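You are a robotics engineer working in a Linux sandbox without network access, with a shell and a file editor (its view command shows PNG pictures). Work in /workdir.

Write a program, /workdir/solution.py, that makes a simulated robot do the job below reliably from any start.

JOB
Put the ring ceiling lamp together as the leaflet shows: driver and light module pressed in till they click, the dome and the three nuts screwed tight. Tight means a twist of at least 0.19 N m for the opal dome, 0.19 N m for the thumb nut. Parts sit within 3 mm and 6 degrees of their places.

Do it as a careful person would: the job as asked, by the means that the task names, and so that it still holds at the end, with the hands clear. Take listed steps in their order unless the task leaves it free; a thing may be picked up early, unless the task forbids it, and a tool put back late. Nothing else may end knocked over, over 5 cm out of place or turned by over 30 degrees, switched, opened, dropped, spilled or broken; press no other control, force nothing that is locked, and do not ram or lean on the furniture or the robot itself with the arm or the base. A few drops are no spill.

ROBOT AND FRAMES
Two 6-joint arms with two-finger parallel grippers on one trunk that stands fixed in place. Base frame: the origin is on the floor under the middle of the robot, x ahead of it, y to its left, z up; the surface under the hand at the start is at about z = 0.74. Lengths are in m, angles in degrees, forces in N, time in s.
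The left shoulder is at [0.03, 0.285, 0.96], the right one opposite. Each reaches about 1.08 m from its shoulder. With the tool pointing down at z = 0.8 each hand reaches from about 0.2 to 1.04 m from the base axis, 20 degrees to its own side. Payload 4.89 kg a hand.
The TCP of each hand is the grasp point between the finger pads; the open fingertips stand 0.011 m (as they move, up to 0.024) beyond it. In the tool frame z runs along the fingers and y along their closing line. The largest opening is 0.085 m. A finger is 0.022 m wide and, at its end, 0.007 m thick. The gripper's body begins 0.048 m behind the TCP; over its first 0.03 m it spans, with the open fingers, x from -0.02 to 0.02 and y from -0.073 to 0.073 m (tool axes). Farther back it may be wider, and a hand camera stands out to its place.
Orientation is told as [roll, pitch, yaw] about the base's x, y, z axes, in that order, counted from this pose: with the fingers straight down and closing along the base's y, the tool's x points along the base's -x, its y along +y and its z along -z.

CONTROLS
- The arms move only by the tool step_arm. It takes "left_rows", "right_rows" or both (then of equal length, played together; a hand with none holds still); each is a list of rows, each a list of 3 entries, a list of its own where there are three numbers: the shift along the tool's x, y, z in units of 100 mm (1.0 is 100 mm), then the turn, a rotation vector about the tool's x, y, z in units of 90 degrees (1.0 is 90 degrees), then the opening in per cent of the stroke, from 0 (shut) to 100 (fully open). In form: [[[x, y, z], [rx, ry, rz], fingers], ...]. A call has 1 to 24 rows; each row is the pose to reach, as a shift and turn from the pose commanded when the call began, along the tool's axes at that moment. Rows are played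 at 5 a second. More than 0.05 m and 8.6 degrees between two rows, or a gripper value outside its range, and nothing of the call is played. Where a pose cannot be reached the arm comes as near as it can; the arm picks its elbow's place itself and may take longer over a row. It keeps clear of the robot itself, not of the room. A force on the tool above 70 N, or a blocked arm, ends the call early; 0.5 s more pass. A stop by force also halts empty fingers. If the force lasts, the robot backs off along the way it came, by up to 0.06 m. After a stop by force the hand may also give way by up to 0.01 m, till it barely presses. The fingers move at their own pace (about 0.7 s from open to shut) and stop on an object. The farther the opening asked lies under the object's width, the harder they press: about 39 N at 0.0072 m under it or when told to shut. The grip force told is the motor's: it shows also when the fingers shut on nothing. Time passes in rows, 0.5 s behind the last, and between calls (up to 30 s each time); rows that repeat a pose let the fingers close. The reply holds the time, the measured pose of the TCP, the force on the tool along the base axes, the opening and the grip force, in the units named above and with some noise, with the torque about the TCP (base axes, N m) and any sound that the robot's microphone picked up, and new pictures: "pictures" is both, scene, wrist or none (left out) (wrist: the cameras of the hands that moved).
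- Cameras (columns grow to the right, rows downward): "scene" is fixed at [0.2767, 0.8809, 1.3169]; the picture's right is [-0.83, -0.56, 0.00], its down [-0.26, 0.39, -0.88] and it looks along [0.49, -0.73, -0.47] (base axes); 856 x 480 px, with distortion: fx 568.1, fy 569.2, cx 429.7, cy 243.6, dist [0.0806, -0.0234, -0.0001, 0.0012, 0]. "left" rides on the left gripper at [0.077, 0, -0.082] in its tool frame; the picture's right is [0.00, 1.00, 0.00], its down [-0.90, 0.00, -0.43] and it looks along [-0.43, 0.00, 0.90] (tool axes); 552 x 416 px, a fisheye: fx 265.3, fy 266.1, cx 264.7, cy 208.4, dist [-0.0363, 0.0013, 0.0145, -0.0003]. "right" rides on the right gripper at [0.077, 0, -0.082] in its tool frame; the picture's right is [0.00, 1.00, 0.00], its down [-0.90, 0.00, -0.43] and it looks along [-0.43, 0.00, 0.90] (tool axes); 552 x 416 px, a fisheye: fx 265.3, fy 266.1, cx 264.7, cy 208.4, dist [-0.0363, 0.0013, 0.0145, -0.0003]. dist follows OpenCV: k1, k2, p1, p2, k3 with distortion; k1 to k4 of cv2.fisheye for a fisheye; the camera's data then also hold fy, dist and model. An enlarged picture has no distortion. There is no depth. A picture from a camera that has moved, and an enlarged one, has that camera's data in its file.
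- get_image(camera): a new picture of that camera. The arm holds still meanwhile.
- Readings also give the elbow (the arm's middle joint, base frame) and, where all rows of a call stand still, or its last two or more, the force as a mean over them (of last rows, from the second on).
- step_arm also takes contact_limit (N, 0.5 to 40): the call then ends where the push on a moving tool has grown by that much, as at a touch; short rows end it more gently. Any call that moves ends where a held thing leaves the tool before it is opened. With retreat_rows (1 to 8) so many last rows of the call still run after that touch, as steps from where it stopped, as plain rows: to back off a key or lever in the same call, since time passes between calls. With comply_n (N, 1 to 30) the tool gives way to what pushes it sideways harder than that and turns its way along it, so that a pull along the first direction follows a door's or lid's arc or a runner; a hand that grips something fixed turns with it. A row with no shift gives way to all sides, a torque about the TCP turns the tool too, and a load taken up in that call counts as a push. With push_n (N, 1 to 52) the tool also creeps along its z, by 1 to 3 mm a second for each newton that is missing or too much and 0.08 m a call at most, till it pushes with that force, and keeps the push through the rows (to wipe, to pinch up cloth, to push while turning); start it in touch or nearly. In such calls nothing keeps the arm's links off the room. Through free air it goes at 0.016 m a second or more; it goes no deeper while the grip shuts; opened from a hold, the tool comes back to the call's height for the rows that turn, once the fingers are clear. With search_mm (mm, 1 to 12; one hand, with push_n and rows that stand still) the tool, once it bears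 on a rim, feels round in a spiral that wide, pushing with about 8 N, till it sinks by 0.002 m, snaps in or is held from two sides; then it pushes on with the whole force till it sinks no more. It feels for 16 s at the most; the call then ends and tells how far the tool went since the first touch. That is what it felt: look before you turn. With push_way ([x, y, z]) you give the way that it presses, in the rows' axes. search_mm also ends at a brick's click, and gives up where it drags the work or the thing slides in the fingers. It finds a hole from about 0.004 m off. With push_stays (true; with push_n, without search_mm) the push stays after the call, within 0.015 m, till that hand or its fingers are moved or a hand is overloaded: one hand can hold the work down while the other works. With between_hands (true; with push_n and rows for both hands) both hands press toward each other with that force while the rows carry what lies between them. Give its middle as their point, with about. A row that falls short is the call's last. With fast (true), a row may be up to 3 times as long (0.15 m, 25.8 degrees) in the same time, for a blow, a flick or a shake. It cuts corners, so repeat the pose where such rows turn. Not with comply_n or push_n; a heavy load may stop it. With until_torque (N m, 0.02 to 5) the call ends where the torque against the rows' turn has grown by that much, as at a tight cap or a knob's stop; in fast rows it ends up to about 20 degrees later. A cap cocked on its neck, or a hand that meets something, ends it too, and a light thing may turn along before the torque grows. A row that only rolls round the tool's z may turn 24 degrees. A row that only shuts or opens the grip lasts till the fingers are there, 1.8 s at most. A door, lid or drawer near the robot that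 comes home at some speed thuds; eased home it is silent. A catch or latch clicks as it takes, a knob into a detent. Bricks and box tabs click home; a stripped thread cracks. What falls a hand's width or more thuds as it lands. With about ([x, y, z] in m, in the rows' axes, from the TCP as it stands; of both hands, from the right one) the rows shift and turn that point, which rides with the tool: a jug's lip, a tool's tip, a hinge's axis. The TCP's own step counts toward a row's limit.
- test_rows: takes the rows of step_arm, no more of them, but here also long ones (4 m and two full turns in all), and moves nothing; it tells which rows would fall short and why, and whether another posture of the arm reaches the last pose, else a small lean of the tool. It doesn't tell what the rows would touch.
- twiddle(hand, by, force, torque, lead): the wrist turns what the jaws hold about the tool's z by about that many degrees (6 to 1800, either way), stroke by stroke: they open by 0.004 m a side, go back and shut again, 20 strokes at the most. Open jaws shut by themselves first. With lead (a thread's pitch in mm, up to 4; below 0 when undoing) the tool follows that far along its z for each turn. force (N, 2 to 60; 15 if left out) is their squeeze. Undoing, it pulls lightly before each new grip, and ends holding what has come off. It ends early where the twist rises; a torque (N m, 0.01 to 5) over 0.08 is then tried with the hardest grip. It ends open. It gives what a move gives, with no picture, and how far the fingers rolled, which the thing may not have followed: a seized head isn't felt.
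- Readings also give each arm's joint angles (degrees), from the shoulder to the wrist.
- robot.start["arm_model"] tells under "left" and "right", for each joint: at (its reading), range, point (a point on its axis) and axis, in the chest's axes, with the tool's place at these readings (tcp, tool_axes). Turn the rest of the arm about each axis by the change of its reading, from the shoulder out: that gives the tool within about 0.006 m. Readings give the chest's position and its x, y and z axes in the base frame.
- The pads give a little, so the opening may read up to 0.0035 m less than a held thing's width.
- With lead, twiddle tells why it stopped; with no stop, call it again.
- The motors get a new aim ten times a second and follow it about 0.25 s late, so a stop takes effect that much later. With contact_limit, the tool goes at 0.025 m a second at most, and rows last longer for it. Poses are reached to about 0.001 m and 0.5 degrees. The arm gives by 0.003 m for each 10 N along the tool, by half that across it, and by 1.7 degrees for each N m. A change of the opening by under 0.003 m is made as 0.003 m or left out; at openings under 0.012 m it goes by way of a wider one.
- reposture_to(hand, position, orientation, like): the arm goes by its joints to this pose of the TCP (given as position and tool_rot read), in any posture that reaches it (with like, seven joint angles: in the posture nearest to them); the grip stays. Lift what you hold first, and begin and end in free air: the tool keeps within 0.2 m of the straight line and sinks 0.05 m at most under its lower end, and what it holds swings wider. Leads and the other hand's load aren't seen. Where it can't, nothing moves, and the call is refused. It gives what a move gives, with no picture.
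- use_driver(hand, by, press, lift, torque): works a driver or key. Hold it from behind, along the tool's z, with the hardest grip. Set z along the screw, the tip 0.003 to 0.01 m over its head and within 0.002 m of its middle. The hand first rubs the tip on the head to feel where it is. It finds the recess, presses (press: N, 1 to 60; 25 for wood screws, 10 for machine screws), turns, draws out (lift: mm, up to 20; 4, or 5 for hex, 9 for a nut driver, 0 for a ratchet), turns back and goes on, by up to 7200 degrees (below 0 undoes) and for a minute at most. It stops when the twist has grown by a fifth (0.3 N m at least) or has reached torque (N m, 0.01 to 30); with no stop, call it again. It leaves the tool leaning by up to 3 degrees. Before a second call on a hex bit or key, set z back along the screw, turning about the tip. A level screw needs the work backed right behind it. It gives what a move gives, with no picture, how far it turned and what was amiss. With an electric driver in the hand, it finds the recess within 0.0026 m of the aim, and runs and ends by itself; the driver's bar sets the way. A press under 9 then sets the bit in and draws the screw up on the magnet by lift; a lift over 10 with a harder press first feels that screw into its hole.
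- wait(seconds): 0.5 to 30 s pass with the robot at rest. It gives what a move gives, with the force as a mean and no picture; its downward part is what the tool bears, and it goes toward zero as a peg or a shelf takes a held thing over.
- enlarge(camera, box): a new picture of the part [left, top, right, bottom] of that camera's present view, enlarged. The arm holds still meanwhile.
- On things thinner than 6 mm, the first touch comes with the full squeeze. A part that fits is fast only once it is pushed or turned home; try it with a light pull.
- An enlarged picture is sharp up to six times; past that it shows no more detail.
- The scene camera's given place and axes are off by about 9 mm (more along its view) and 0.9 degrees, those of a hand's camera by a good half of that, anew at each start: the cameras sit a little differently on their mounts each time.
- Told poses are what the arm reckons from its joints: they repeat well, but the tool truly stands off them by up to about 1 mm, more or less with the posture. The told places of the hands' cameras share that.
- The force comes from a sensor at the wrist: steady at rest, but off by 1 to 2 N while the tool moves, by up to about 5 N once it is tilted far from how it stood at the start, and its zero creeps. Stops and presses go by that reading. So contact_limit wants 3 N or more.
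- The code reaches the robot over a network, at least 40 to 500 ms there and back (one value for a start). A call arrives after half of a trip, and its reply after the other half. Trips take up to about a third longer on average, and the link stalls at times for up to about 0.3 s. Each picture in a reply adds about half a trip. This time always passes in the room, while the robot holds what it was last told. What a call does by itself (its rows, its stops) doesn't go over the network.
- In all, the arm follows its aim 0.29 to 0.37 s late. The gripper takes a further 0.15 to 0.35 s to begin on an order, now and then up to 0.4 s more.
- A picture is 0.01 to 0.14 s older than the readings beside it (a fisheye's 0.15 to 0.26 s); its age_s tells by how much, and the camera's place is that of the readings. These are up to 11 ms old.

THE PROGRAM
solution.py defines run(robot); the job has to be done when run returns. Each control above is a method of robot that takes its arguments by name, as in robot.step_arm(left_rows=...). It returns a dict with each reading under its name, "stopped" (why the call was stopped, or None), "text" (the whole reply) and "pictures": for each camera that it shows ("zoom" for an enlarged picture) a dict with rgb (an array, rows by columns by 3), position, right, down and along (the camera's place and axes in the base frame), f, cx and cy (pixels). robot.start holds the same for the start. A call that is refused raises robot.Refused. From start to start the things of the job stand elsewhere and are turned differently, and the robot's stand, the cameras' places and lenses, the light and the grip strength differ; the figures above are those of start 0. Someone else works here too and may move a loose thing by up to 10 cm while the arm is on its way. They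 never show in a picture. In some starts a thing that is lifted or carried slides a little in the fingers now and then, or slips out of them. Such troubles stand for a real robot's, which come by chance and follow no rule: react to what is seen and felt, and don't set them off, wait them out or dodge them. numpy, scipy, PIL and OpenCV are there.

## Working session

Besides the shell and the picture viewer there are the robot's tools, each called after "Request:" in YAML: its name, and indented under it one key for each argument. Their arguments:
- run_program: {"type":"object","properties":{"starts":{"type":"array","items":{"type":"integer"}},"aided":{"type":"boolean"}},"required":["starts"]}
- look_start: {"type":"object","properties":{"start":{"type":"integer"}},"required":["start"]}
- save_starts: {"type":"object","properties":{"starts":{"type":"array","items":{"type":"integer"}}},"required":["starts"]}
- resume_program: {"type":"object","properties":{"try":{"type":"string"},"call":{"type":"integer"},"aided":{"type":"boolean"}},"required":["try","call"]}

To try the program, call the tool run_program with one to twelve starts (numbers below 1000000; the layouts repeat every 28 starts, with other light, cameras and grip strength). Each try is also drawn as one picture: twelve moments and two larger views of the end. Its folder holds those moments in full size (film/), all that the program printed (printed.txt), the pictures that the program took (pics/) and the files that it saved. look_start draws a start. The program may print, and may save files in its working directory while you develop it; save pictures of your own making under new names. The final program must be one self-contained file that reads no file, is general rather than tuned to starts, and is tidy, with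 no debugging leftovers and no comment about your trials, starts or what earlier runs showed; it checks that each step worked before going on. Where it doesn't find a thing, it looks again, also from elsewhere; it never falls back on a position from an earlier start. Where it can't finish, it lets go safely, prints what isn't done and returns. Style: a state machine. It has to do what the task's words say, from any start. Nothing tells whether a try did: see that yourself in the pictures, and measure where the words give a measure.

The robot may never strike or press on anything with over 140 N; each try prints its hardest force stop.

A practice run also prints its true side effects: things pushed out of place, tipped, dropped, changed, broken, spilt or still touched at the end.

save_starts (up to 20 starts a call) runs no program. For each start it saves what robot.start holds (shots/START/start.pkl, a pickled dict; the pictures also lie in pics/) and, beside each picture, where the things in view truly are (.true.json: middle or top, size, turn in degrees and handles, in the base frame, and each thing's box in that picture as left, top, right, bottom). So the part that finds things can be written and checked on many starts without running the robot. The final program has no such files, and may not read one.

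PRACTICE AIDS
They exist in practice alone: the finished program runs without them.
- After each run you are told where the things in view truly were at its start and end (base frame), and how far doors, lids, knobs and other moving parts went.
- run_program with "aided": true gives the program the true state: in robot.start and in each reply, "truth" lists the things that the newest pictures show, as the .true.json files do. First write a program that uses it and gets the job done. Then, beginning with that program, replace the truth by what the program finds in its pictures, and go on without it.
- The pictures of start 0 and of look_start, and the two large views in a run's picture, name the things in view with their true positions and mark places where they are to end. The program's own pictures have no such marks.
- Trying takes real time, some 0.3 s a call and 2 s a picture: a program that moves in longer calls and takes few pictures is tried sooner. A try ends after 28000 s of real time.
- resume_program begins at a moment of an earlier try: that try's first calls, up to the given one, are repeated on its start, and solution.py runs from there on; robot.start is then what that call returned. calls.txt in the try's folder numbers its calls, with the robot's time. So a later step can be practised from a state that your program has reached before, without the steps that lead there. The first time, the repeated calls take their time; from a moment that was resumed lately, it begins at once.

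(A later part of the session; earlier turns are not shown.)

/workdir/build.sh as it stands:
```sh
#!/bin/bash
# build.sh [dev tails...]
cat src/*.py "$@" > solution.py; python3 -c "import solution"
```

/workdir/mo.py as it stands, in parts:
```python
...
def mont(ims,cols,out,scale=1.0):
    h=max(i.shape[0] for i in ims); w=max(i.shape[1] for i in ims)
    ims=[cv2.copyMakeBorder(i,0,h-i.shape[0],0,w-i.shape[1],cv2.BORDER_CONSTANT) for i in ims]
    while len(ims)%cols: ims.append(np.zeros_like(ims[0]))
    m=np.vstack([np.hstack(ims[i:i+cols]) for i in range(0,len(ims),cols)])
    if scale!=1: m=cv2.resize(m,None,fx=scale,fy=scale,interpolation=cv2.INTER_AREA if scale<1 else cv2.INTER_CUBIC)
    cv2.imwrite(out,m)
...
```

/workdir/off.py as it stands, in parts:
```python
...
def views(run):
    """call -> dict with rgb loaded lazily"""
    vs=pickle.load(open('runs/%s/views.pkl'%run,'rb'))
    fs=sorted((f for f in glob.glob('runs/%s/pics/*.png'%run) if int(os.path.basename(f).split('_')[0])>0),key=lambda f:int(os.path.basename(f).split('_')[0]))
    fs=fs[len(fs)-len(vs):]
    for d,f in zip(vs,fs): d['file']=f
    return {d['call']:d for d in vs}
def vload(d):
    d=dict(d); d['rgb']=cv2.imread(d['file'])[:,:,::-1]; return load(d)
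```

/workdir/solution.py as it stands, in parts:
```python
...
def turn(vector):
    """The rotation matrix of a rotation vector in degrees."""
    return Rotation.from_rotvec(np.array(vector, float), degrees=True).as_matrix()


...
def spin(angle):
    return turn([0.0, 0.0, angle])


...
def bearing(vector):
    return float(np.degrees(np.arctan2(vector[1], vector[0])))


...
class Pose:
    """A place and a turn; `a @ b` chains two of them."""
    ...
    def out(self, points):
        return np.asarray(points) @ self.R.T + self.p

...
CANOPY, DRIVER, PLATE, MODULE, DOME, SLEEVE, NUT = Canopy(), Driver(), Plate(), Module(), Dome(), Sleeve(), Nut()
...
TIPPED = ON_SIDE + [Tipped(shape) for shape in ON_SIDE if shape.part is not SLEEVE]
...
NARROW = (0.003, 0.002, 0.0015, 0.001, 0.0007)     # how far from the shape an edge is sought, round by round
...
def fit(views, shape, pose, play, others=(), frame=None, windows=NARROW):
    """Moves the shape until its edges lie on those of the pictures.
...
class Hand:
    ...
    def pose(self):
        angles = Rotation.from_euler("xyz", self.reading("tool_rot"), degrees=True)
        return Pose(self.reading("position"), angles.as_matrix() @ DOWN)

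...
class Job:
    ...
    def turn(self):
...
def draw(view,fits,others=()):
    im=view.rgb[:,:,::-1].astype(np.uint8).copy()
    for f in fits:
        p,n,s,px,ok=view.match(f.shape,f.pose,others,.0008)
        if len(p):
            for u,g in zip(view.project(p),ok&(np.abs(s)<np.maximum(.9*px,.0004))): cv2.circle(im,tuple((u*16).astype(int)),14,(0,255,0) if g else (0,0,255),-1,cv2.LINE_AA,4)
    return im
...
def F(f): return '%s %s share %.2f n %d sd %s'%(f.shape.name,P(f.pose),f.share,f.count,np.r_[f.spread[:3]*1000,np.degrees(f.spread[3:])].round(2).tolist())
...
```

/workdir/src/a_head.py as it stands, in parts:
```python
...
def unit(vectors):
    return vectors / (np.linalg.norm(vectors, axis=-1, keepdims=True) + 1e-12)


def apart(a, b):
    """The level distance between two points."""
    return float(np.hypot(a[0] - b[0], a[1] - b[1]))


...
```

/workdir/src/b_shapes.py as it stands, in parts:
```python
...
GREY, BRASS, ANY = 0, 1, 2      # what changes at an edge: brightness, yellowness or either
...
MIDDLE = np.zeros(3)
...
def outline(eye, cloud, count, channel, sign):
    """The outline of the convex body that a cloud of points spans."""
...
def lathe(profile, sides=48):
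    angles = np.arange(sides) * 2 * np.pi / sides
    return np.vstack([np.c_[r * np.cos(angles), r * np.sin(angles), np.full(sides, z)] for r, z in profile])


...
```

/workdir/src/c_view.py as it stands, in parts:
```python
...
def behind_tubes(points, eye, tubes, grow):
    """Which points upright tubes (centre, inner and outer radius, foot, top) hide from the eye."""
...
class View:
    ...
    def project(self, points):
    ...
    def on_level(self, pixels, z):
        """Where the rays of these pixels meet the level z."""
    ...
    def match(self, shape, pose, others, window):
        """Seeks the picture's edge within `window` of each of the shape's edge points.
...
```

```bash
cd /workdir; sed -n 290,560p src/g_job.py; cat t2.py off.py dev/trace.py dev/common.py mo.py
```

```text
        found = spot(view, thing.shape, thing.pose, 0.005, bench.others(thing, sure=True), turned=False)
        if found.share < 0.5 and found.count > 20:
            thing.sure = False
            return State.LOOK
        moved = found.pose.p - thing.pose.p
        grip = grasp.pose.shifted(moved * [1, 1, 0])
        thing.pose, hand.asked = found.pose, grasp.opening
        hand.move(grip.shifted(0.05 * UP))
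        if not hand.go(grip, step=0.005, contact_limit=6):
            thing.sure = False
            return State.LOOK
        hand.settle(grip)
        hand.fingers(0.0)
        if not hand.holds(grasp.width):
            self.let_go(0.016)
            thing.sure = False
            return State.LOOK
        self.held = hand.pose.inverse() @ thing.pose
        bench.things.remove(thing)
        hand.move(hand.aim.shifted(0.045 * UP), step=0.015)
        self.measure_hold()
        if grasp.final and thing.shape in TIPPED:
            thing.shape, self.held, grasp.final = thing.shape.righted, thing.shape.turned_up(self.held), False
        return State.ALIGN if grasp.final else State.SET_DOWN

    def make_room(self):
        """Chooses what to shift when no hand can get at the thing: the lamp or the nearest neighbour."""
        bench, place = self.bench, self.thing.pose.p
        nearest = min([thing for thing in bench.likely() if thing is not self.thing] + [bench.lamp],
                      key=lambda thing: apart(thing.pose.p, place) - thing.shape.radius)
        if nearest is bench.lamp:
            bench.covered = place
            return State.CHOOSE
        self.thing, self.aside = nearest, True
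        return State.LOOK

    def set_down(self):
        hand, thing = self.hand, self.thing
        tool = self.bench.free_place(thing, hand, self.left, self.held)
        if tool is None:
            return State.FINISH
        self.travel(hand, tool.shifted(0.02 * UP))
        place = tool @ self.held
        self.measure_hold()
        tool = place @ self.held.inverse()
        hand.move(tool.shifted(0.012 * UP))
        if hand.go(tool.shifted(0.004 * UP), step=0.004, contact_limit=4):
            hand.go(tool.shifted(-0.006 * UP), step=0.001, contact_limit=4)
        self.let_go(0.016)
        hand.move(hand.aim.shifted(0.03 * UP), step=0.01)
        thing.pose = place
        self.bench.things.append(thing)
        missed, self.misses, self.brought = self.misses, 0, False
        return State.INSPECT if missed else State.CHOOSE

    def align(self):
        hand, bench = self.left, self.bench
        self.target = self.seating()
        if bench.lamp_shift().any() or Pose(R=self.target.R @ DOWN).tilt > 5.0 or self.misses >= 2:
            return State.SET_DOWN
        self.brought = True
        self.travel(hand, self.target.at_height(self.ceiling))
        self.measure_hold()
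        self.target = self.seating(self.target)
        if Pose(R=self.target.R @ DOWN).tilt > 5.0:
            return State.SET_DOWN
        if self.step.shape is not PLATE:
            lamp = self.find_lamp(hand.view(), 0.005, self.done)
            if lamp is None:
                return State.INSPECT
            if apart(lamp.out(self.step.seat.p), bench.lamp.pose.out(self.step.seat.p)) > 0.001:
                bench.lamp.pose = lamp
        return State.LOWER

    def lower(self):
        hand, step = self.left, self.step

        def above(foot):
            return self.target.shifted((foot - step.seat.p[2]) * UP)

        def sink(foot, pace):
            """Lets the part find its own way down; tells whether it came that far."""
            return any(hand.go(hand.aim.at_height(above(foot).p[2]), step=pace, contact_limit=8, comply_n=2)
                       for _ in range(2))

        self.target = self.seating(self.target)
        hand.move(self.target.at_height(self.ceiling))
        free = hand.go(above(step.mouth + 0.008), step=0.005, contact_limit=6)
        if free:
            self.measure_hold()
            self.target = self.seating(self.target)
            hand.move(above(step.mouth + 0.004))
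            free = sink(max(step.mouth - 0.008, step.rest + 0.002), 0.001)
        if free and step.shape.wheel:
            before = self.held
            self.measure_hold()
            free, self.held = (before.inverse() @ self.held).tilt < 2.5, before
        if free and (not step.shape.wheel and step.mouth < step.rest + 0.01 or sink(step.rest + 0.002, 0.004)):
            hand.go(hand.aim.at_height(above(step.rest - 0.004).p[2]), step=0.001, contact_limit=6)
        if not hand.holds(self.grasp.width):
            raise Stopped
        if hand.pose.p[2] > above(step.rest + 0.0025).p[2]:
            self.misses += 1
            hand.go(hand.aim.at_height(self.ceiling), step=0.005, contact_limit=15, comply_n=2)
            return State.ALIGN
        self.placed = True
        if step.thread:
            axis = self.bench.lamp.pose.out(step.seat.p)
            self.held = hand.pose.inverse() @ Pose(axis).at_height(self.bench.table + step.rest)
            return State.TURN
        return State.PRESS if step.clicks else State.RELEASE

    def press(self):
        hand, step, lamp = self.left, self.step, self.bench.lamp.pose
        top = lamp.out(step.seat.p + (step.shape.height + fingertip(0.0)) * UP)
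        if self.held is None:
            home = min((tool_pose(top, lamp.yaw + yaw) for yaw in WINDOWS), key=lambda pose: abs(hand.roll(pose)))
            hand.fingers(0.0)
            self.travel(hand, home.at_height(self.ceiling))
            hand.go(home.shifted(0.012 * UP), step=0.005, contact_limit=5)
            if hand.go(home.shifted(-0.004 * UP), step=0.002, contact_limit=5):
                self.brought = self.placed = False
                return State.INSPECT
        for push in (20, 26) if self.held else (25, 35):
            hand.play([hand.aim] * 8, push_n=push)
            self.fixed = "snap" in hand.reply["text"]
            if self.fixed:
                break
        if self.held is None:
            self.fixed |= abs(hand.pose.p[2] - top[2]) < 0.001
            hand.move(hand.aim.at_height(self.ceiling), step=0.02)
            return State.INSPECT
        return State.RELEASE

    def turn(self):
        hand, step = self.left, self.step
        first = self.turned == 0
        angle = min(60 * ((hand.roll(hand.aim) + ROLL) // 60), 120 if first and step.shape is NUT else 300)
        if step.shape is NUT:
            self.snug = self.twist(angle, 8.0 if first else 23.0, push_n=4, until_torque=0.15)
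        else:
            self.snug = self.twist(angle, 8.0, push_n=6, until_torque=0.19)
        if not hand.holds(step.shape.width):
            raise Stopped
        if self.snug and self.turned < 0.6 * step.thread:
            self.twist(10.0, 4.0, push_n=4)
            self.snug = hand.reading("torque")[2] > 0.12
        if self.snug and first:
            self.twist(-min(self.turned + 30, ROLL - hand.roll(hand.aim)), 8.0)
            self.turned, self.snug, self.placed = 0.0, False, False
            self.misses += 1
            hand.go(hand.aim.at_height(self.ceiling), step=0.002, contact_limit=6)
            return State.ALIGN
        return State.REGRIP if self.turned < 1.5 * step.thread else State.RELEASE

    def regrip(self):
        hand, step, lamp = self.left, self.step, self.bench.lamp.pose
        shape = step.shape
        foot = np.interp(self.turned, [0.0, step.thread], [step.rest, step.seat.p[2]])
        above = foot + shape.tips + fingertip(shape.width)
        centre = lamp.out(step.seat.p).copy()
        centre[2] = self.bench.table + above
        grip = max((pose for pose in (tool_pose(centre, lamp.yaw + yaw) for yaw in step.yaws) if hand.reaches(pose)),
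                   key=hand.roll)
        lift = 0.03 * (shape is DOME) * UP
        if self.held is None:
            hand.asked = shape.width + shape.slack
            self.travel(hand, grip.at_height(self.ceiling))
        else:
            self.let_go(shape.slack)
            hand.move(hand.aim.shifted(lift), step=0.015)
            angle = hand.roll(grip) - hand.roll(hand.aim)
            count = int(abs(angle) // 23) + 1
            if not hand.play([hand.aim @ Pose(R=spin(-angle * k / count)) for k in range(1, count + 1)]):
                raise Stopped
        if hand.aim.p[2] > grip.p[2] + 0.005:
            hand.move(grip.at_height(hand.aim.p[2]))
            if not hand.go(grip, step=0.005, contact_limit=6):
                raise Stopped
        hand.settle(grip)
        hand.fingers(0.0)
        self.grasp = Grasp(hand, grip, shape.width, True)
        self.held = Pose([0.0, 0.0, above - foot], DOWN)
        if not hand.holds(shape.width):
            return State.RELEASE
        return State.TIGHTEN if self.snug else State.TURN

    def tighten(self):
        """A stop by torque backs the hand off a little, so the last of the twist is given without one."""
        step = self.step
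        self.snug = self.twist(45.0, 3.0, push_n=5, until_torque=step.torque)
        if not self.snug:
            return State.REGRIP
        self.twist(48.0 if step.shape is NUT else 10.0, 8.0 if step.shape is NUT else 4.0, push_n=5)
        self.fixed = True
        return State.RELEASE

    def release(self):
        self.let_go(self.step.shape.slack)
        self.left.move(self.left.aim.at_height(self.ceiling), step=0.015)
        return State.INSPECT

    def inspect(self):
        hand, bench, step = self.use(self.left), self.bench, self.step
        steps = self.done + self.placed
        for attempt in range(4):
            pose = hand.viewpoint(bench.lamp.pose.p, 0.21 + 0.03 * attempt, 45.0 * wrap(attempt, 3))
            view = self.look_from(hand, pose, bench.lamp.pose.out(Lamp(STEPS[:steps]).bounds(0.004)))
            lamp = self.find_lamp(view, 0.005, steps)
            if lamp:
                break
            bench.lamp.pose = self.find_lamp(hand.view(), 0.12, steps) or bench.lamp.pose
        else:
            return State.FINISH
        bench.lamp.pose = lamp
        if self.held:
            return State.ALIGN
        self.placed = self.brought and self.sits(view)
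        if not self.placed:
            self.brought, self.fixed, self.turned, self.misses = False, False, 0.0, 0
            return State.CHOOSE
        if (step.clicks or step.thread) and not self.fixed:
            return State.PRESS if step.clicks else State.REGRIP
        self.done += 1
        bench.lamp.shape = Lamp(STEPS[:self.done])
        self.begin_step()
        return State.CHOOSE

    def recover(self):
        hand = self.hand
        hand.rest()
        hand.aim, lost = hand.pose, self.held and not hand.holds(self.grasp.width)
        if self.held and (self.placed or lost):
            self.let_go(self.thing.shape.slack)
        if hand.aim.p[2] < self.ceiling:
            hand.go(hand.aim.at_height(self.ceiling), step=0.005, contact_limit=15)
        if self.held:
            return State.ALIGN if self.grasp.final else State.SET_DOWN
        if lost:
            below = self.bench.standing(hand.pose).p
            self.bench.note(self.look_from(hand, hand.viewpoint(below, 0.24)), self.missing)
        return State.INSPECT if self.bench.lamp else State.SURVEY

    def finish(self):
        if self.held:
            if not self.placed:
                self.set_down()
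            if self.held:
                self.let_go(self.thing.shape.slack)
        for hand in (self.hand, self.left, self.right):
            self.park(hand)
        return State.END


def run(robot):
    Job(robot).run()
from off import *
from multiprocessing import Pool
def one(run):
    out=[]; V=views(run); import re
    for l in open('runs/%s/log.txt'%run):
        m=re.match(r'\s+f\d+ pic(\d+) spot (nut|sleeve|driver|dome|light module) \((\S+) (\S+) (\S+) .* sh (\S+)',l)
        if not m: continue
        c=int(m.group(1)); d=V[c]
        if d['state']!='LOOK' or d.get('did'): continue
        d['did']=1
        v=vload(d); tr=[t for t in d['truth'] or [] if t['name'] in('thumb nut','spacer sleeve','lamp driver','opal dome','light module')]
        p=np.array([float(m.group(3))/1000,float(m.group(4))/1000,.74])
        t=min(tr,key=lambda t:apart(t['centre'],p),default=None)
        if t is None or apart(t['centre'],p)>.03: t=dict(name='none',tilt=0,centre=p)
        shapes=[NUT,SLEEVE] if m.group(2) in('nut','sleeve') else [DRIVER,MODULE,DOME]
        t0=time.time()
        fits=[spot(v,s,Pose(p),.016) for s in shapes+[x for x in TIPPED if x.part in shapes]]
        fits.sort(key=lambda f:-(f.share+.06*(f.shape in shapes)-.3*misprinted(v,f)))
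        out.append((run[4:],c,t['name'],t['tilt'],[(f.shape.name,round(f.share,2),int(misprinted(v,f))) for f in fits[:2]],round(fits[0].pose.yaw),round(time.time()-t0,1)))
    return out
if __name__=='__main__':
    R=sum(Pool(4).map(one,['018_start%d'%s for s in (0,1,2,4,7,8,10)]),[])
    ok=collections.defaultdict(list)
    for r in R:
        if r[2]=='none': ok['none'].append(r[4][0][1])
        elif r[3]<10 and NAMES.get(r[4][0][0])==r[2] and r[4][0][1]>.8 and r[4][0][1]>r[4][1][1]-.03: ok[r[2]].append((r[4][0][1],r[4][1][1]-.3*r[4][1][2]))
        else: print(*r)
    for k,v in ok.items(): print(k,len(v),np.min(v,0),np.max(v,0))
    print('time',max(r[-1] for r in R))
from solution import *
import pickle,json,time,sys,collections,glob
from mo import mont
NAMES={'canopy':'lamp canopy','driver':'lamp driver','cover plate':'cover plate','light module':'light module','dome':'opal dome','small ring':'small light ring','large ring':'large light ring','sleeve':'spacer sleeve','nut':'thumb nut'}
ALLS=[CANOPY,DRIVER,PLATE,MODULE,DOME,SLEEVE,NUT,SMALL_RING,LARGE_RING]
def load(d):
    axes=d['tool'][1]@CAMERA_AXES
    pic=dict(rgb=d['rgb'],right=axes[:,0],down=axes[:,1],along=axes[:,2],f=d['focal'][0],fy=d['focal'][1],cx=d['centre'][0],cy=d['centre'][1])
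    if d['fisheye'] is not None: pic.update(model='fisheye',dist=d['fisheye'])
    v=View(pic,d['tool'][0],d['opening'],Pose(CAMERA_AT,CAMERA_AXES)); v.camera=Pose(*d['camera']); return v
def paint(ch):
    im=np.zeros(ch.seen.shape+(3,),np.uint8); im[ch.bare]=(120,150,160); im[ch.dark]=(60,30,30); im[ch.white]=255; im[ch.brass]=(0,180,255); return im
import os
def views(run):
    """call -> dict with rgb loaded lazily"""
    vs=pickle.load(open('runs/%s/views.pkl'%run,'rb'))
    fs=sorted((f for f in glob.glob('runs/%s/pics/*.png'%run) if int(os.path.basename(f).split('_')[0])>0),key=lambda f:int(os.path.basename(f).split('_')[0]))
    fs=fs[len(fs)-len(vs):]
    for d,f in zip(vs,fs): d['file']=f
    return {d['call']:d for d in vs}
def vload(d):
    d=dict(d); d['rgb']=cv2.imread(d['file'])[:,:,::-1]; return load(d)

# ---- development only: tracing, overlays, checkpoints ----
import pickle,json,os,time,traceback,zlib
_LOG=open('log.txt','w'); _S=dict(n=0,calls=0,clock=0,job=None,state='',views=[])
def log(*a): print(*a,file=_LOG,flush=True)
def P(pose): return '(%s l%s y%.1f)'%(' '.join('%.1f'%x for x in pose.p*1000),','.join('%.1f'%x for x in lean_of(pose.R[:,2]*np.sign(pose.R[2,2]))[:2]),(pose if pose.R[2,2]>0 else Pose(R=pose.R@DOWN)).yaw)
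def F(f): return '%s %s sh %.2f n %d'%(f.shape.name,P(f.pose),f.share,f.count)
def draw(view,fits,others=()):
    im=view.rgb[:,:,::-1].astype(np.uint8).copy()
    for f in fits:
        p,n,s,px,ok=view.match(f.shape,f.pose,others,.0008)
        if len(p):
            for u,g in zip(view.project(p),ok&(np.abs(s)<np.maximum(.9*px,.0004))): cv2.circle(im,tuple((u*16).astype(int)),14,(0,255,0) if g else (0,0,255),-1,cv2.LINE_AA,4)
    return im
def _traced(fn,others_at):
    def g(view,shape,*a,**k):
        _S['depth']=_S.get('depth',0)+1
        try: f=fn(view,shape,*a,**k)
        finally: _S['depth']-=1
        if _S['depth']: _S.setdefault('inner',[]).append(f); return f
        if fn.__name__=='first_sight': log('     first',F(f[1])); _S['inner']=[]; return f
        _S['n']+=1; inner=_S.pop('inner',[])
        others=a[others_at] if others_at is not None and len(a)>others_at else ()
        extra=' held '+P(view.tool.inverse()@f.pose) if fn.__name__=='spot_held' else ' next '+', '.join('%s %.2f'%(x.shape.name,x.share) for x in sorted(inner,key=lambda x:-x.share) if x is not f and x.share>.5) if inner else ''
        log('     f%03d pic%s %s %s%s'%(_S['n'],getattr(view,'call','?'),fn.__name__,F(f),extra))
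        cv2.imwrite('f%03d.jpg'%_S['n'],draw(view,[f],others)); return f
    return g
class Spy:
    def __init__(self,robot,start=None,calls=0):
        self._r=robot; _S['calls']=calls; self.Refused=robot.Refused; self.start=start or robot.start
    def __getattr__(self,k):
        fn=getattr(self._r,k)
        def g(**kw):
            _S['calls']+=1
            try: r=fn(**kw)
            except self._r.Refused as e: log('     REFUSED',k,e); raise
            _S['clock']=r.get('clock',_S['clock'])
            if 'truth' in r: _S['truth']=r['truth']
            if k=='step_arm':
                h='left' if 'left_rows' in kw else 'right'; opts={a:b for a,b in kw.items() if not a.endswith('_rows')}; short=','.join('%s%s'%(a[:3],b) for a,b in opts.items())
                heard=[l for l in r['text'].split('\n') if 'heard' in l]
                if r['stopped'] or heard or 'push_n' in opts or 'until_torque' in opts:
                    log('     c%d %s %s p%s F%s T%s w%.1f g%.0f %s %s'%(_S['calls'],h[0],short,(np.array(r[h+'_position'])*1000).round(1).tolist(),r[h+'_force'],r[h+'_torque'],r[h+'_opening']*1000,r[h+'_gripper_force'],(r['stopped'] or '').split(';')[0].replace('stopped in ','').replace(' (left hand)','').replace('the torque grew by the amount asked','TORQUE')[:150].replace('the commanded pose now lies on the row\'s line, as far along as the tool got','').replace('the force on the tool changed by as much as was asked','CONTACT'),heard or ''))
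            return r
        return g
def _install():
    global spot,spot_held,calibrate,identify,first_sight
    identify=_traced(identify,2); first_sight=_traced(first_sight,None)
    spot=_traced(spot,2); spot_held=_traced(spot_held,None)
    cal=calibrate
    def calibrate(views,shape,pose,mount):
        _S['depth']=1; m,f=cal(views,shape,pose,mount); _S['depth']=0; _S['inner']=[]; d=Pose(CAMERA_AT,CAMERA_AXES).inverse()@m
        log('     cal',(d.p*1000).round(1),turn_of(d.R).round(2),F(f))
        for v in views: _S['n']+=1; cv2.imwrite('f%03d.jpg'%_S['n'],draw(v,[f]))
        return m,f
    view=Hand.view
    def hview(self,points=None):
        v=view(self,points); v.call=_S['calls']
        _S['views'].append(dict(call=v.call,hand=self.name,state=_S['state'],focal=v.focal,centre=v.centre,fisheye=v.fisheye,tool=(v.tool.p,v.tool.R),camera=(v.camera.p,v.camera.R),opening=v.opening,truth=_S.get('truth')))
        return v
    Hand.view=hview
    fl=Job.find_lamp
    def find_lamp(self,view,reach,steps):
        p=fl(self,view,reach,steps); log('     lamp',p and P(p)); return p
    Job.find_lamp=find_lamp
    plan=Bench.plan
    def bplan(self,*a):
        g=plan(self,*a); log('     grasp',g and (g.hand.name,P(g.pose),g.width,g.final,'roll %.0f stretch %.3f'%(g.hand.roll(g.pose),g.hand.stretch(g.pose)))); return g
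    Bench.plan=bplan
    enter=Job.enter
    def jenter(self,state):
        _S['state']=state.name; h=self.hand
        if state in(State.CHOOSE,State.INSPECT,State.ALIGN,State.RECOVER,State.LOOK) or (state is State.TURN and self.turned==0):
            r=self.robot; self.robot=self.left.robot=self.right.robot=None
            try: _S.setdefault('cp',{})[_S['calls']]=zlib.compress(pickle.dumps((state.name,_freeze(self))),1)
            finally: self.robot=self.left.robot=self.right.robot=r
        log('c%d t%.0f cpu%.0f %s %s%s w%.1f'%(_S['calls'],_S['clock'],time.process_time()-_S['cpu'],state.name,STEPS[self.done].shape.name if self.done<len(STEPS) else '',' turned %.0f'%self.turned if self.turned else '',h.opening*1000)+(' [%s %s%s]'%(self.thing.shape.name,P(self.thing.pose),' aside'*self.aside) if state is State.LOOK else ''))
        nxt=enter(self,state); _S.setdefault('trail',[]).append((state.name,self.done))
        if state is State.SURVEY: log('     things',' '.join('%s(%.0f,%.0f q%.1f)'%(t.shape.name,*(t.pose.p[:2]*1000),t.quality) for t in self.bench.things))
        return nxt
    Job.enter=jenter
_SH=dict(CANOPY=CANOPY,DRIVER=DRIVER,PLATE=PLATE,MODULE=MODULE,DOME=DOME,SLEEVE=SLEEVE,NUT=NUT,SMALL_RING=SMALL_RING,LARGE_RING=LARGE_RING,**{t.name:t for t in TIPPED})
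def _freeze(o,memo=None):
    memo={} if memo is None else memo
    if isinstance(o,Lamp): return ('@lamp',len(o.parts)-1)
    if isinstance(o,Shape): return ('@shape',[k for k,v in _SH.items() if v is o][0])
    if isinstance(o,collections.Counter): return ('@visits',{k.name:v for k,v in o.items()})
    if isinstance(o,(Job,Hand,Bench,Thing,Grasp,Pose)):
        if id(o) in memo: return ('@ref',id(o))
        memo[id(o)]=1; return ('@obj',id(o),type(o).__name__,{k:_freeze(v,memo) for k,v in o.__dict__.items() if k not in('reply','robot')})
    if isinstance(o,list): return [_freeze(x,memo) for x in o]
    if isinstance(o,np.ndarray) and o.ndim==2 and o.shape[0]>100 and o.dtype!=bool: return o.astype(np.float16)
    return o
def _thaw(o,memo):
    if isinstance(o,tuple) and o and isinstance(o[0],str) and o[0][0]=='@':
        if o[0]=='@lamp': return Lamp(STEPS[:o[1]])
        if o[0]=='@shape': return _SH[o[1]]
        if o[0]=='@visits': return collections.Counter({State[k]:v for k,v in o[1].items() if k in State.__members__})
        if o[0]=='@ref': return memo[o[1]]
        x=memo[o[1]]=object.__new__(globals()[o[2]]); x.__dict__.update({k:_thaw(v,memo) for k,v in o[3].items()}); return x
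    if isinstance(o,list): return [_thaw(x,memo) for x in o]
    if isinstance(o,np.ndarray) and o.dtype==np.float16: return o.astype(float)
    return o
def run(robot):
    _install(); _S['cpu']=time.process_time()
    try:
        if robot.start['clock']>0:
            folder,call=open('/workdir/resume.txt').read().split(); call=int(call)
            start=dict(pickle.load(open('/workdir/runs/%s/start.pkl'%folder,'rb'))); start.update({k:v for k,v in robot.start.items() if k!='pictures'})
            pickle.dump(start,open('start.pkl','wb'))
            spy=Spy(robot,start,call); name,frozen=pickle.loads(zlib.decompress(pickle.load(open('/workdir/runs/%s/cp.pkl'%folder,'rb'))[call]))
            fresh=Job(spy); job=_thaw(frozen,{})
            for a,b in((job,fresh),(job.left,fresh.left),(job.right,fresh.right),(job.bench,fresh.bench)):
                for k,v in b.__dict__.items(): a.__dict__.setdefault(k,v)
            if 'hook' in globals(): name=hook(job,name) or name
            job.run(State[name])
        else:
            pickle.dump(dict(robot.start),open('start.pkl','wb'))
            job=Job(Spy(robot))
            if 'hook' in globals(): hook(job,'SURVEY')
            job.run()
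        c=collections.Counter(s for s,_ in _S.get('trail',()))
        print('done %d t%.0f cpu%.0f'%(job.done,_S['clock'],time.process_time()-_S['cpu']),' '.join('%s%d'%(k[:6].lower(),v) for k,v in c.items() if k in('SURVEY','PICK','SET_DOWN','LOWER','RECOVER','DRAW_LAMP','PRESS','LOOK')))
    except Exception:
        log(traceback.format_exc()); print(traceback.format_exc()[-600:])
    finally:
        pickle.dump(_S.get('cp'),open('cp.pkl','wb')); pickle.dump(_S['views'],open('views.pkl','wb'))

# ---- development only ----
import pickle,json
LOG=[]
_fit=fit
def draw(view,fits,others=()):
    im=view.rgb[:,:,::-1].astype(np.uint8).copy()
    for f in fits:
        p,n,s,px,ok=view.match(f.shape,f.pose,others,.0008)
        if len(p):
            for u,g in zip(view.project(p),ok&(np.abs(s)<np.maximum(.9*px,.0004))): cv2.circle(im,tuple((u*16).astype(int)),14,(0,255,0) if g else (0,0,255),-1,cv2.LINE_AA,4)
    return im
def P(pose): return '(%s | lean %s yaw %.2f)'%((pose.p*1000).round(2).tolist(),lean_of(pose.R[:,2]*np.sign(pose.R[2,2]))[:2].round(2).tolist(),(pose if pose.R[2,2]>0 else Pose(R=pose.R@DOWN)).yaw)
def F(f): return '%s %s share %.2f n %d sd %s'%(f.shape.name,P(f.pose),f.share,f.count,np.r_[f.spread[:3]*1000,np.degrees(f.spread[3:])].round(2).tolist())
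def extra(r):
    return ' ; '.join(l for l in r['text'].split('\n') if not l.startswith(('left_','right_','clock','chest')) and 'joints allow' not in l)
def show(h,tag=''):
    print('%s t=%.0f %s F %s T %s w %.1f g %s %s'%(tag,h.reply['clock'],P(h.pose),h.reading('force').tolist(),h.reading('torque').tolist(),h.opening*1000,h.reading('gripper_force'),extra(h.reply)))
def around(shape,pose,margin=.01):
    r=shape.radius+margin; top=STUD_TOP if shape is CANOPY else shape.height
    return pose.out(lathe([(r,0),(r if shape is not CANOPY else .07+margin,top)],12))
def scene_zoom(robot,p,half=45):
    pic=robot.start['pictures'].get('scene') or SCENE
    q=np.array(p)-pic['position']; u=np.array([q@pic['right'],q@pic['down']])/(q@pic['along'])*pic['f']+[pic['cx'],pic['cy']]
    return robot.enlarge(camera='scene',box=[int(u[0]-half*1.78),int(u[1]-half),int(u[0]+half*1.78),int(u[1]+half)])['pictures']['zoom']
class Proxy:
    def __init__(self,robot,start):
        self._r=robot; base=pickle.load(open('/workdir/shots/%d/start.pkl'%start,'rb'))
        self.start=dict(base); self.start.update({k:v for k,v in robot.start.items() if k!='pictures'})
    def __getattr__(self,k): return getattr(self._r,k)
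import cv2,numpy as np,sys,glob
def mont(ims,cols,out,scale=1.0):
    h=max(i.shape[0] for i in ims); w=max(i.shape[1] for i in ims)
    ims=[cv2.copyMakeBorder(i,0,h-i.shape[0],0,w-i.shape[1],cv2.BORDER_CONSTANT) for i in ims]
    while len(ims)%cols: ims.append(np.zeros_like(ims[0]))
    m=np.vstack([np.hstack(ims[i:i+cols]) for i in range(0,len(ims),cols)])
    if scale!=1: m=cv2.resize(m,None,fx=scale,fy=scale,interpolation=cv2.INTER_AREA if scale<1 else cv2.INTER_CUBIC)
    cv2.imwrite(out,m)
if __name__=='__main__':
    run=glob.glob('runs/%03d_*'%int(sys.argv[1]))[0]; cols=int(sys.argv[2]); scale=float(sys.argv[3])
    fs=[f for a in sys.argv[4:] for f in sorted(glob.glob(run+'/pics/%03d_*.png'%int(a)) if a.isdigit() else glob.glob(run+'/'+a))]
    ims=[]
    for f in fs:
        im=cv2.imread(f); cv2.putText(im,f.split('/')[-1][:-4],(5,15),0,0.5,(0,0,255),1); ims.append(im)
    mont(ims,cols,'v/m.png',scale)
```

```bash
cd /workdir; ./build.sh dev/common.py; cat > t3.py <<'E'
from off import *
ims=[]
for run,calls in (('018_start2',(908,912)),('018_start10',(719,723)),('018_start1',(672,781)),('018_start4',(765,))):
    V=views(run)
    for c in calls:
        d=V[c]; v=vload(d)
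        tr=[t for t in d['truth'] if t['name']=='thumb nut']
        mid=v.on_level(v.size/2,.75)
        t=min(tr,key=lambda t:apart(t['centre'],mid)); print(run,c,{k:t[k] for k in t if k not in('box','name')}, v.camera.p.round(3))
        u=v.project(np.array(t['centre']))
        im=v.rgb[:,:,::-1].astype(np.uint8)
        x,y=u.astype(int); h=110
        im=cv2.copyMakeBorder(im,h,h,h,h,cv2.BORDER_CONSTANT)[y:y+2*h,x:x+2*h]
        ims.append(cv2.resize(im,(330,330),interpolation=cv2.INTER_CUBIC))
mont(ims,4,'v/m.png')
E
python3 t3.py
```

```text
018_start2 908 {'centre': [0.638, -0.138, 0.752], 'size': [0.025, 0.025, 0.018], 'yaw': -25.0, 'tilt': 84, 'foot_top_z': [0.735, 0.769]} [ 0.595 -0.098  0.996]
018_start2 912 {'centre': [0.638, -0.138, 0.752], 'size': [0.025, 0.025, 0.018], 'yaw': -25.0, 'tilt': 84, 'foot_top_z': [0.735, 0.769]} [ 0.585 -0.163  0.997]
018_start10 719 {'centre': [0.716, 0.005, 0.752], 'size': [0.025, 0.025, 0.018], 'yaw': 133.0, 'tilt': 84, 'foot_top_z': [0.735, 0.769]} [0.662 0.037 0.991]
018_start10 723 {'centre': [0.716, 0.005, 0.752], 'size': [0.025, 0.025, 0.018], 'yaw': 133.0, 'tilt': 84, 'foot_top_z': [0.735, 0.769]} [ 0.668 -0.034  0.992]
018_start1 672 {'centre': [0.531, -0.069, 0.749], 'size': [0.025, 0.025, 0.018], 'yaw': -96.0, 'tilt': 180, 'foot_top_z': [0.74, 0.758]} [ 0.484 -0.028  0.993]
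018_start1 781 {'centre': [0.48, 0.08, 0.749], 'size': [0.025, 0.025, 0.018], 'yaw': -113.0, 'tilt': 180, 'foot_top_z': [0.74, 0.758]} [0.43  0.116 0.994]
018_start4 765 {'centre': [0.977, 0.093, 0.749], 'size': [0.025, 0.025, 0.018], 'yaw': -19.0, 'tilt': 0, 'foot_top_z': [0.74, 0.758]} [0.855 0.131 0.971]
```

View /workdir/v/m.png

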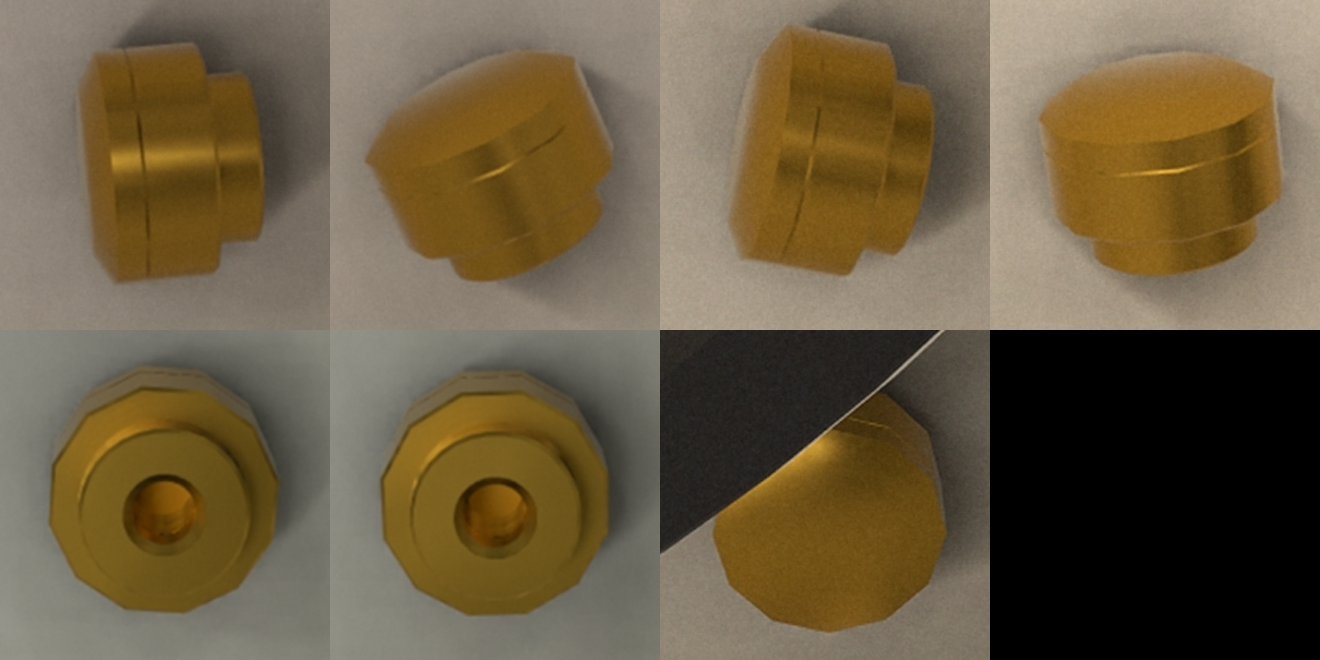

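```bash
cd /workdir; cat > t3.py <<'E'
from off import *
import solution as S
ims=[]
SIDE=[t for t in TIPPED if t.name=='nut on its side'][0]
def crop(v,im,p,h=100,s=440):
    x,y=v.project(np.array(p)).astype(int)
    im=cv2.copyMakeBorder(im,h,h,h,h,cv2.BORDER_CONSTANT)[y:y+2*h,x:x+2*h]
    return cv2.resize(im,(s,s),interpolation=cv2.INTER_CUBIC)
if __name__=='__main__':
  for run,calls in (('018_start2',(908,912)),('018_start10',(719,723)),('018_start1',(672,781))):
    V=views(run)
    for c in calls:
        d=V[c]; v=vload(d)
        tr=[t for t in d['truth'] if t['name']=='thumb nut']
        mid=v.on_level(v.size/2,.75)
        t=min(tr,key=lambda t:apart(t['centre'],mid))
        if t['tilt']<100:
            best=None
            for yaw in range(0,360,10):
                R=spin(yaw)@turn([0,84,0]); pose=Pose(np.array(t['centre'])-R@[0,0,.009],R)
                f=fit([v],NUT,pose,[.002,.002,.0003,.3,.3,6],windows=NARROW)
                if best is None or f.share>best.share: best=f
        else:
            R=turn([0,180,0]); best=max((fit([v],NUT,Pose(np.array(t['centre'])+[0,0,.009],spin(y)@R),[.002,.002,.0003,.3,.3,6]) for y in (0,10,20)),key=lambda f:f.share)
        print(run,c,F(best),bearing(best.pose.R[:,2]),best.pose.out([0,0,.009]),t['centre'])
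        ims.append(crop(v,draw(v,[best]),t['centre']))
  mont(ims,3,'v/m.png')
E
python3 t3.py
```

```text
018_start2 908 nut ([643.79, -130.96, 750.96] | lean [63.49, -54.9] yaw -130.80) share 0.81 n 79 sd [0.1, 0.1, 0.29, 0.29, 0.29, 0.63] -130.84752992047663 [ 0.63793807 -0.1377272   0.75190813] [0.638, -0.138, 0.752]
018_start2 912 nut ([645.01, -132.68, 751.1] | lean [54.88, -63.47] yaw -139.11) share 0.63 n 75 sd [0.14, 0.15, 0.29, 0.29, 0.29, 1.02] -139.1486402650477 [ 0.63824184 -0.13853848  0.75205576] [0.638, -0.138, 0.752]
018_start10 719 nut ([721.44, 12.07, 750.94] | lean [59.17, -59.59] yaw -135.20) share 0.88 n 78 sd [0.11, 0.09, 0.29, 0.29, 0.28, 0.59] -135.20169833962643 [0.71509308 0.00575856 0.75188214] [0.716, 0.005, 0.752]
018_start10 723 nut ([720.56, 10.91, 751.05] | lean [59.31, -59.43] yaw -135.02) share 0.63 n 75 sd [0.11, 0.09, 0.29, 0.29, 0.29, 0.64] -135.05639662163284 [0.71422217 0.0045861  0.75199472] [0.716, 0.005, 0.752]
018_start1 672 nut ([530.18, -68.9, 757.65] | lean [-0.11, -0.19] yaw -5.36) share 0.81 n 102 sd [0.08, 0.08, 0.28, 0.27, 0.27, 1.27] -31.744200672639362 [ 0.53020598 -0.06892048  0.74865132] [0.531, -0.069, 0.749]
018_start1 781 nut ([479.68, 79.99, 757.68] | lean [-0.09, -0.17] yaw 6.69) share 0.80 n 102 sd [0.08, 0.08, 0.28, 0.27, 0.27, 1.26] -27.011793914856362 [0.47970725 0.07998044 0.74868025] [0.48, 0.08, 0.749]
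```

View /workdir/v/m.png

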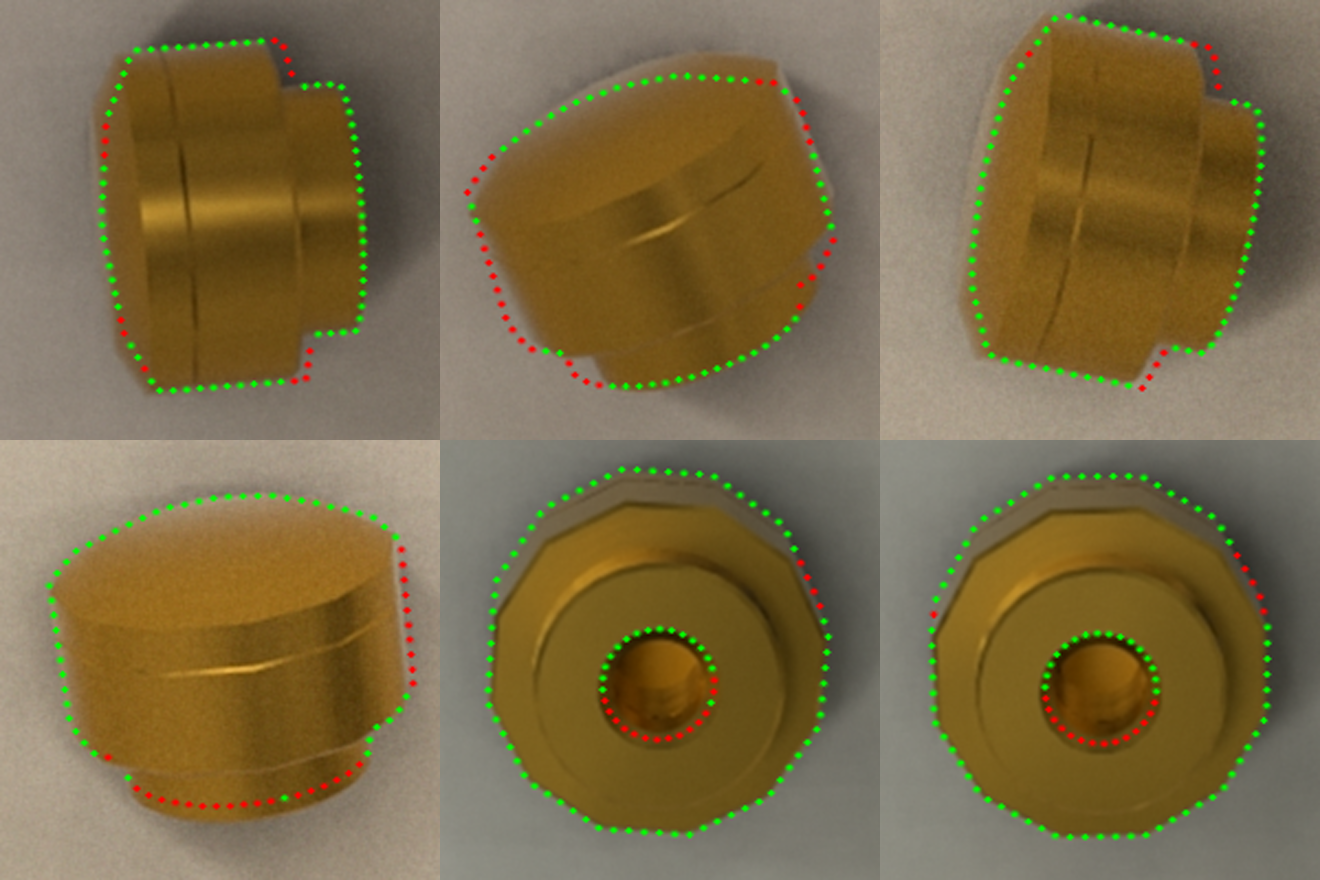

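```bash
cd /workdir; cat > t4.py <<'E'
from t3 import *
from scipy.optimize import minimize
data=[]
for run,calls,ys in (('018_start2',(908,912),(-131,-131)),('018_start10',(719,723),(-135,-135)),('018_start1',(672,781),(-5.4,6.7))):
    V=views(run)
    for c,y in zip(calls,ys):
        d=V[c]; v=vload(d)
        tr=[t for t in d['truth'] if t['name']=='thumb nut']
        mid=v.on_level(v.size/2,.75)
        t=min(tr,key=lambda t:apart(t['centre'],mid))
        if t['tilt']<100: R=spin(y)@turn([0,84,0])
        else: R=spin(y)@turn([0,180,0])
        data.append((v,Pose(np.array(t['centre'])-R@[0,0,.009],R),t))
class N(Nut):
    def __init__(s,x,ch,sg):
        rb,z0,rh,z1,z8,zt=np.array(x)/1000; s.x=np.array(x)/1000; s.ch=ch; s.sg=sg
        s.boss=lathe([(rb-.0003,0),(rb,.0003),(rb,z0)],32); s.head=lathe([(rh,z0),(rh,z1),(.008,z8),(.001,zt)],12)
    def edges(s,eye):
        rb,z0,rh,z1,z8,zt=s.x; rows=[]
        for cloud,count,other in ((s.head,72,(MIDDLE,-1.0,rb,0,z0)),(s.boss,48,(MIDDLE,-1.0,rh-.0002,z0,z1))):
            own=outline(eye,cloud,count,s.ch,s.sg); rows.append(own[~behind_tubes(own[:,:3]+0.03*unit(own[:,:3]-eye),eye,[other],0.0003)])
        return np.vstack(rows)
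def score(x,ch,sg,show=False):
    n=N(x,ch,sg); tot=0; ims=[]
    for v,pose,t in data:
        fs=[fit([v],n,pose@Pose(R=spin(a)),[.002,.002,.0003,.3,.3,3],windows=(.002,.0015,.001,.0007)) for a in ((0,10,20) if t['tilt']<100 else (0,))]
        def q(f):
            p,nn,s,px,ok=v.match(n,f.pose,(),.001); return np.mean(ok/(1+(s/.0002)**2))
        f=max(fs,key=q); tot+=q(f)
        if show: print(F(f)); ims.append(crop(v,draw(v,[f]),t['centre']))
    if show: mont(ims,3,'v/m.png')
    return tot/len(data)
if __name__=='__main__':
  for ch,sg in ((BRASS,-1),(ANY,0)):
    x=np.array([9,4.9,12.6,15.8,17.5,18.2]); best=score(x,ch,sg)
    for step in (.4,.2,.1):
        for it in range(2):
            for i in range(6):
                for sgn in (1,-1):
                    y=x.copy(); y[i]+=sgn*step; s=score(y,ch,sg)
                    if s>best: x,best=y,s; break
    print(ch,x.round(2),best); score(x,ch,sg,True)
E
time python3 t4.py
```

```text
1 [ 8.8  5.4 12.5 16.  17.3 17.6] 0.772844773242212
nut ([643.75, -130.84, 751.07] | lean [63.83, -54.32] yaw -130.36) share 0.92 n 79 sd [0.09, 0.08, 0.29, 0.28, 0.28, 0.42]
nut ([643.94, -130.99, 751.01] | lean [64.3, -54.06] yaw -110.09) share 0.87 n 77 sd [0.11, 0.09, 0.29, 0.28, 0.29, 0.55]
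nut ([721.5, 12.21, 751.05] | lean [59.58, -59.28] yaw -134.83) share 0.95 n 79 sd [0.1, 0.08, 0.28, 0.28, 0.28, 0.45]
nut ([721.55, 11.8, 751.07] | lean [59.59, -59.01] yaw -124.68) share 0.91 n 76 sd [0.1, 0.1, 0.28, 0.28, 0.28, 0.54]
nut ([530.41, -69.05, 757.99] | lean [-0.02, 0.05] yaw -5.64) share 0.93 n 72 sd [0.09, 0.09, 0.27, 0.29, 0.28, 1.0]
nut ([479.9, 79.85, 758.05] | lean [-0.01, 0.06] yaw 7.20) share 0.93 n 72 sd [0.09, 0.08, 0.28, 0.28, 0.29, 1.02]
2 [ 8.8  5.6 12.5 15.8 17.1 17.7] 0.7047458913183141
nut ([643.77, -130.91, 751.07] | lean [63.15, -55.18] yaw -131.11) share 0.84 n 80 sd [0.09, 0.09, 0.29, 0.29, 0.29, 0.49]
nut ([643.88, -131.02, 751.02] | lean [64.07, -54.35] yaw -130.31) share 0.70 n 77 sd [0.11, 0.08, 0.29, 0.28, 0.28, 0.53]
nut ([721.52, 12.14, 750.96] | lean [59.56, -59.34] yaw -134.84) share 0.95 n 79 sd [0.1, 0.08, 0.29, 0.28, 0.28, 0.44]
nut ([721.48, 11.78, 751.04] | lean [60.24, -58.43] yaw -124.09) share 0.87 n 76 sd [0.11, 0.1, 0.29, 0.28, 0.28, 0.59]
nut ([530.38, -69.04, 757.99] | lean [0.0, 0.04] yaw -5.55) share 0.93 n 72 sd [0.09, 0.09, 0.27, 0.29, 0.29, 1.02]
nut ([479.89, 79.86, 758.07] | lean [0.02, 0.05] yaw 7.23) share 0.94 n 72 sd [0.09, 0.08, 0.27, 0.28, 0.29, 1.02]
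real	0m16.993s
user	0m16.936s
sys	0m0.117s
```

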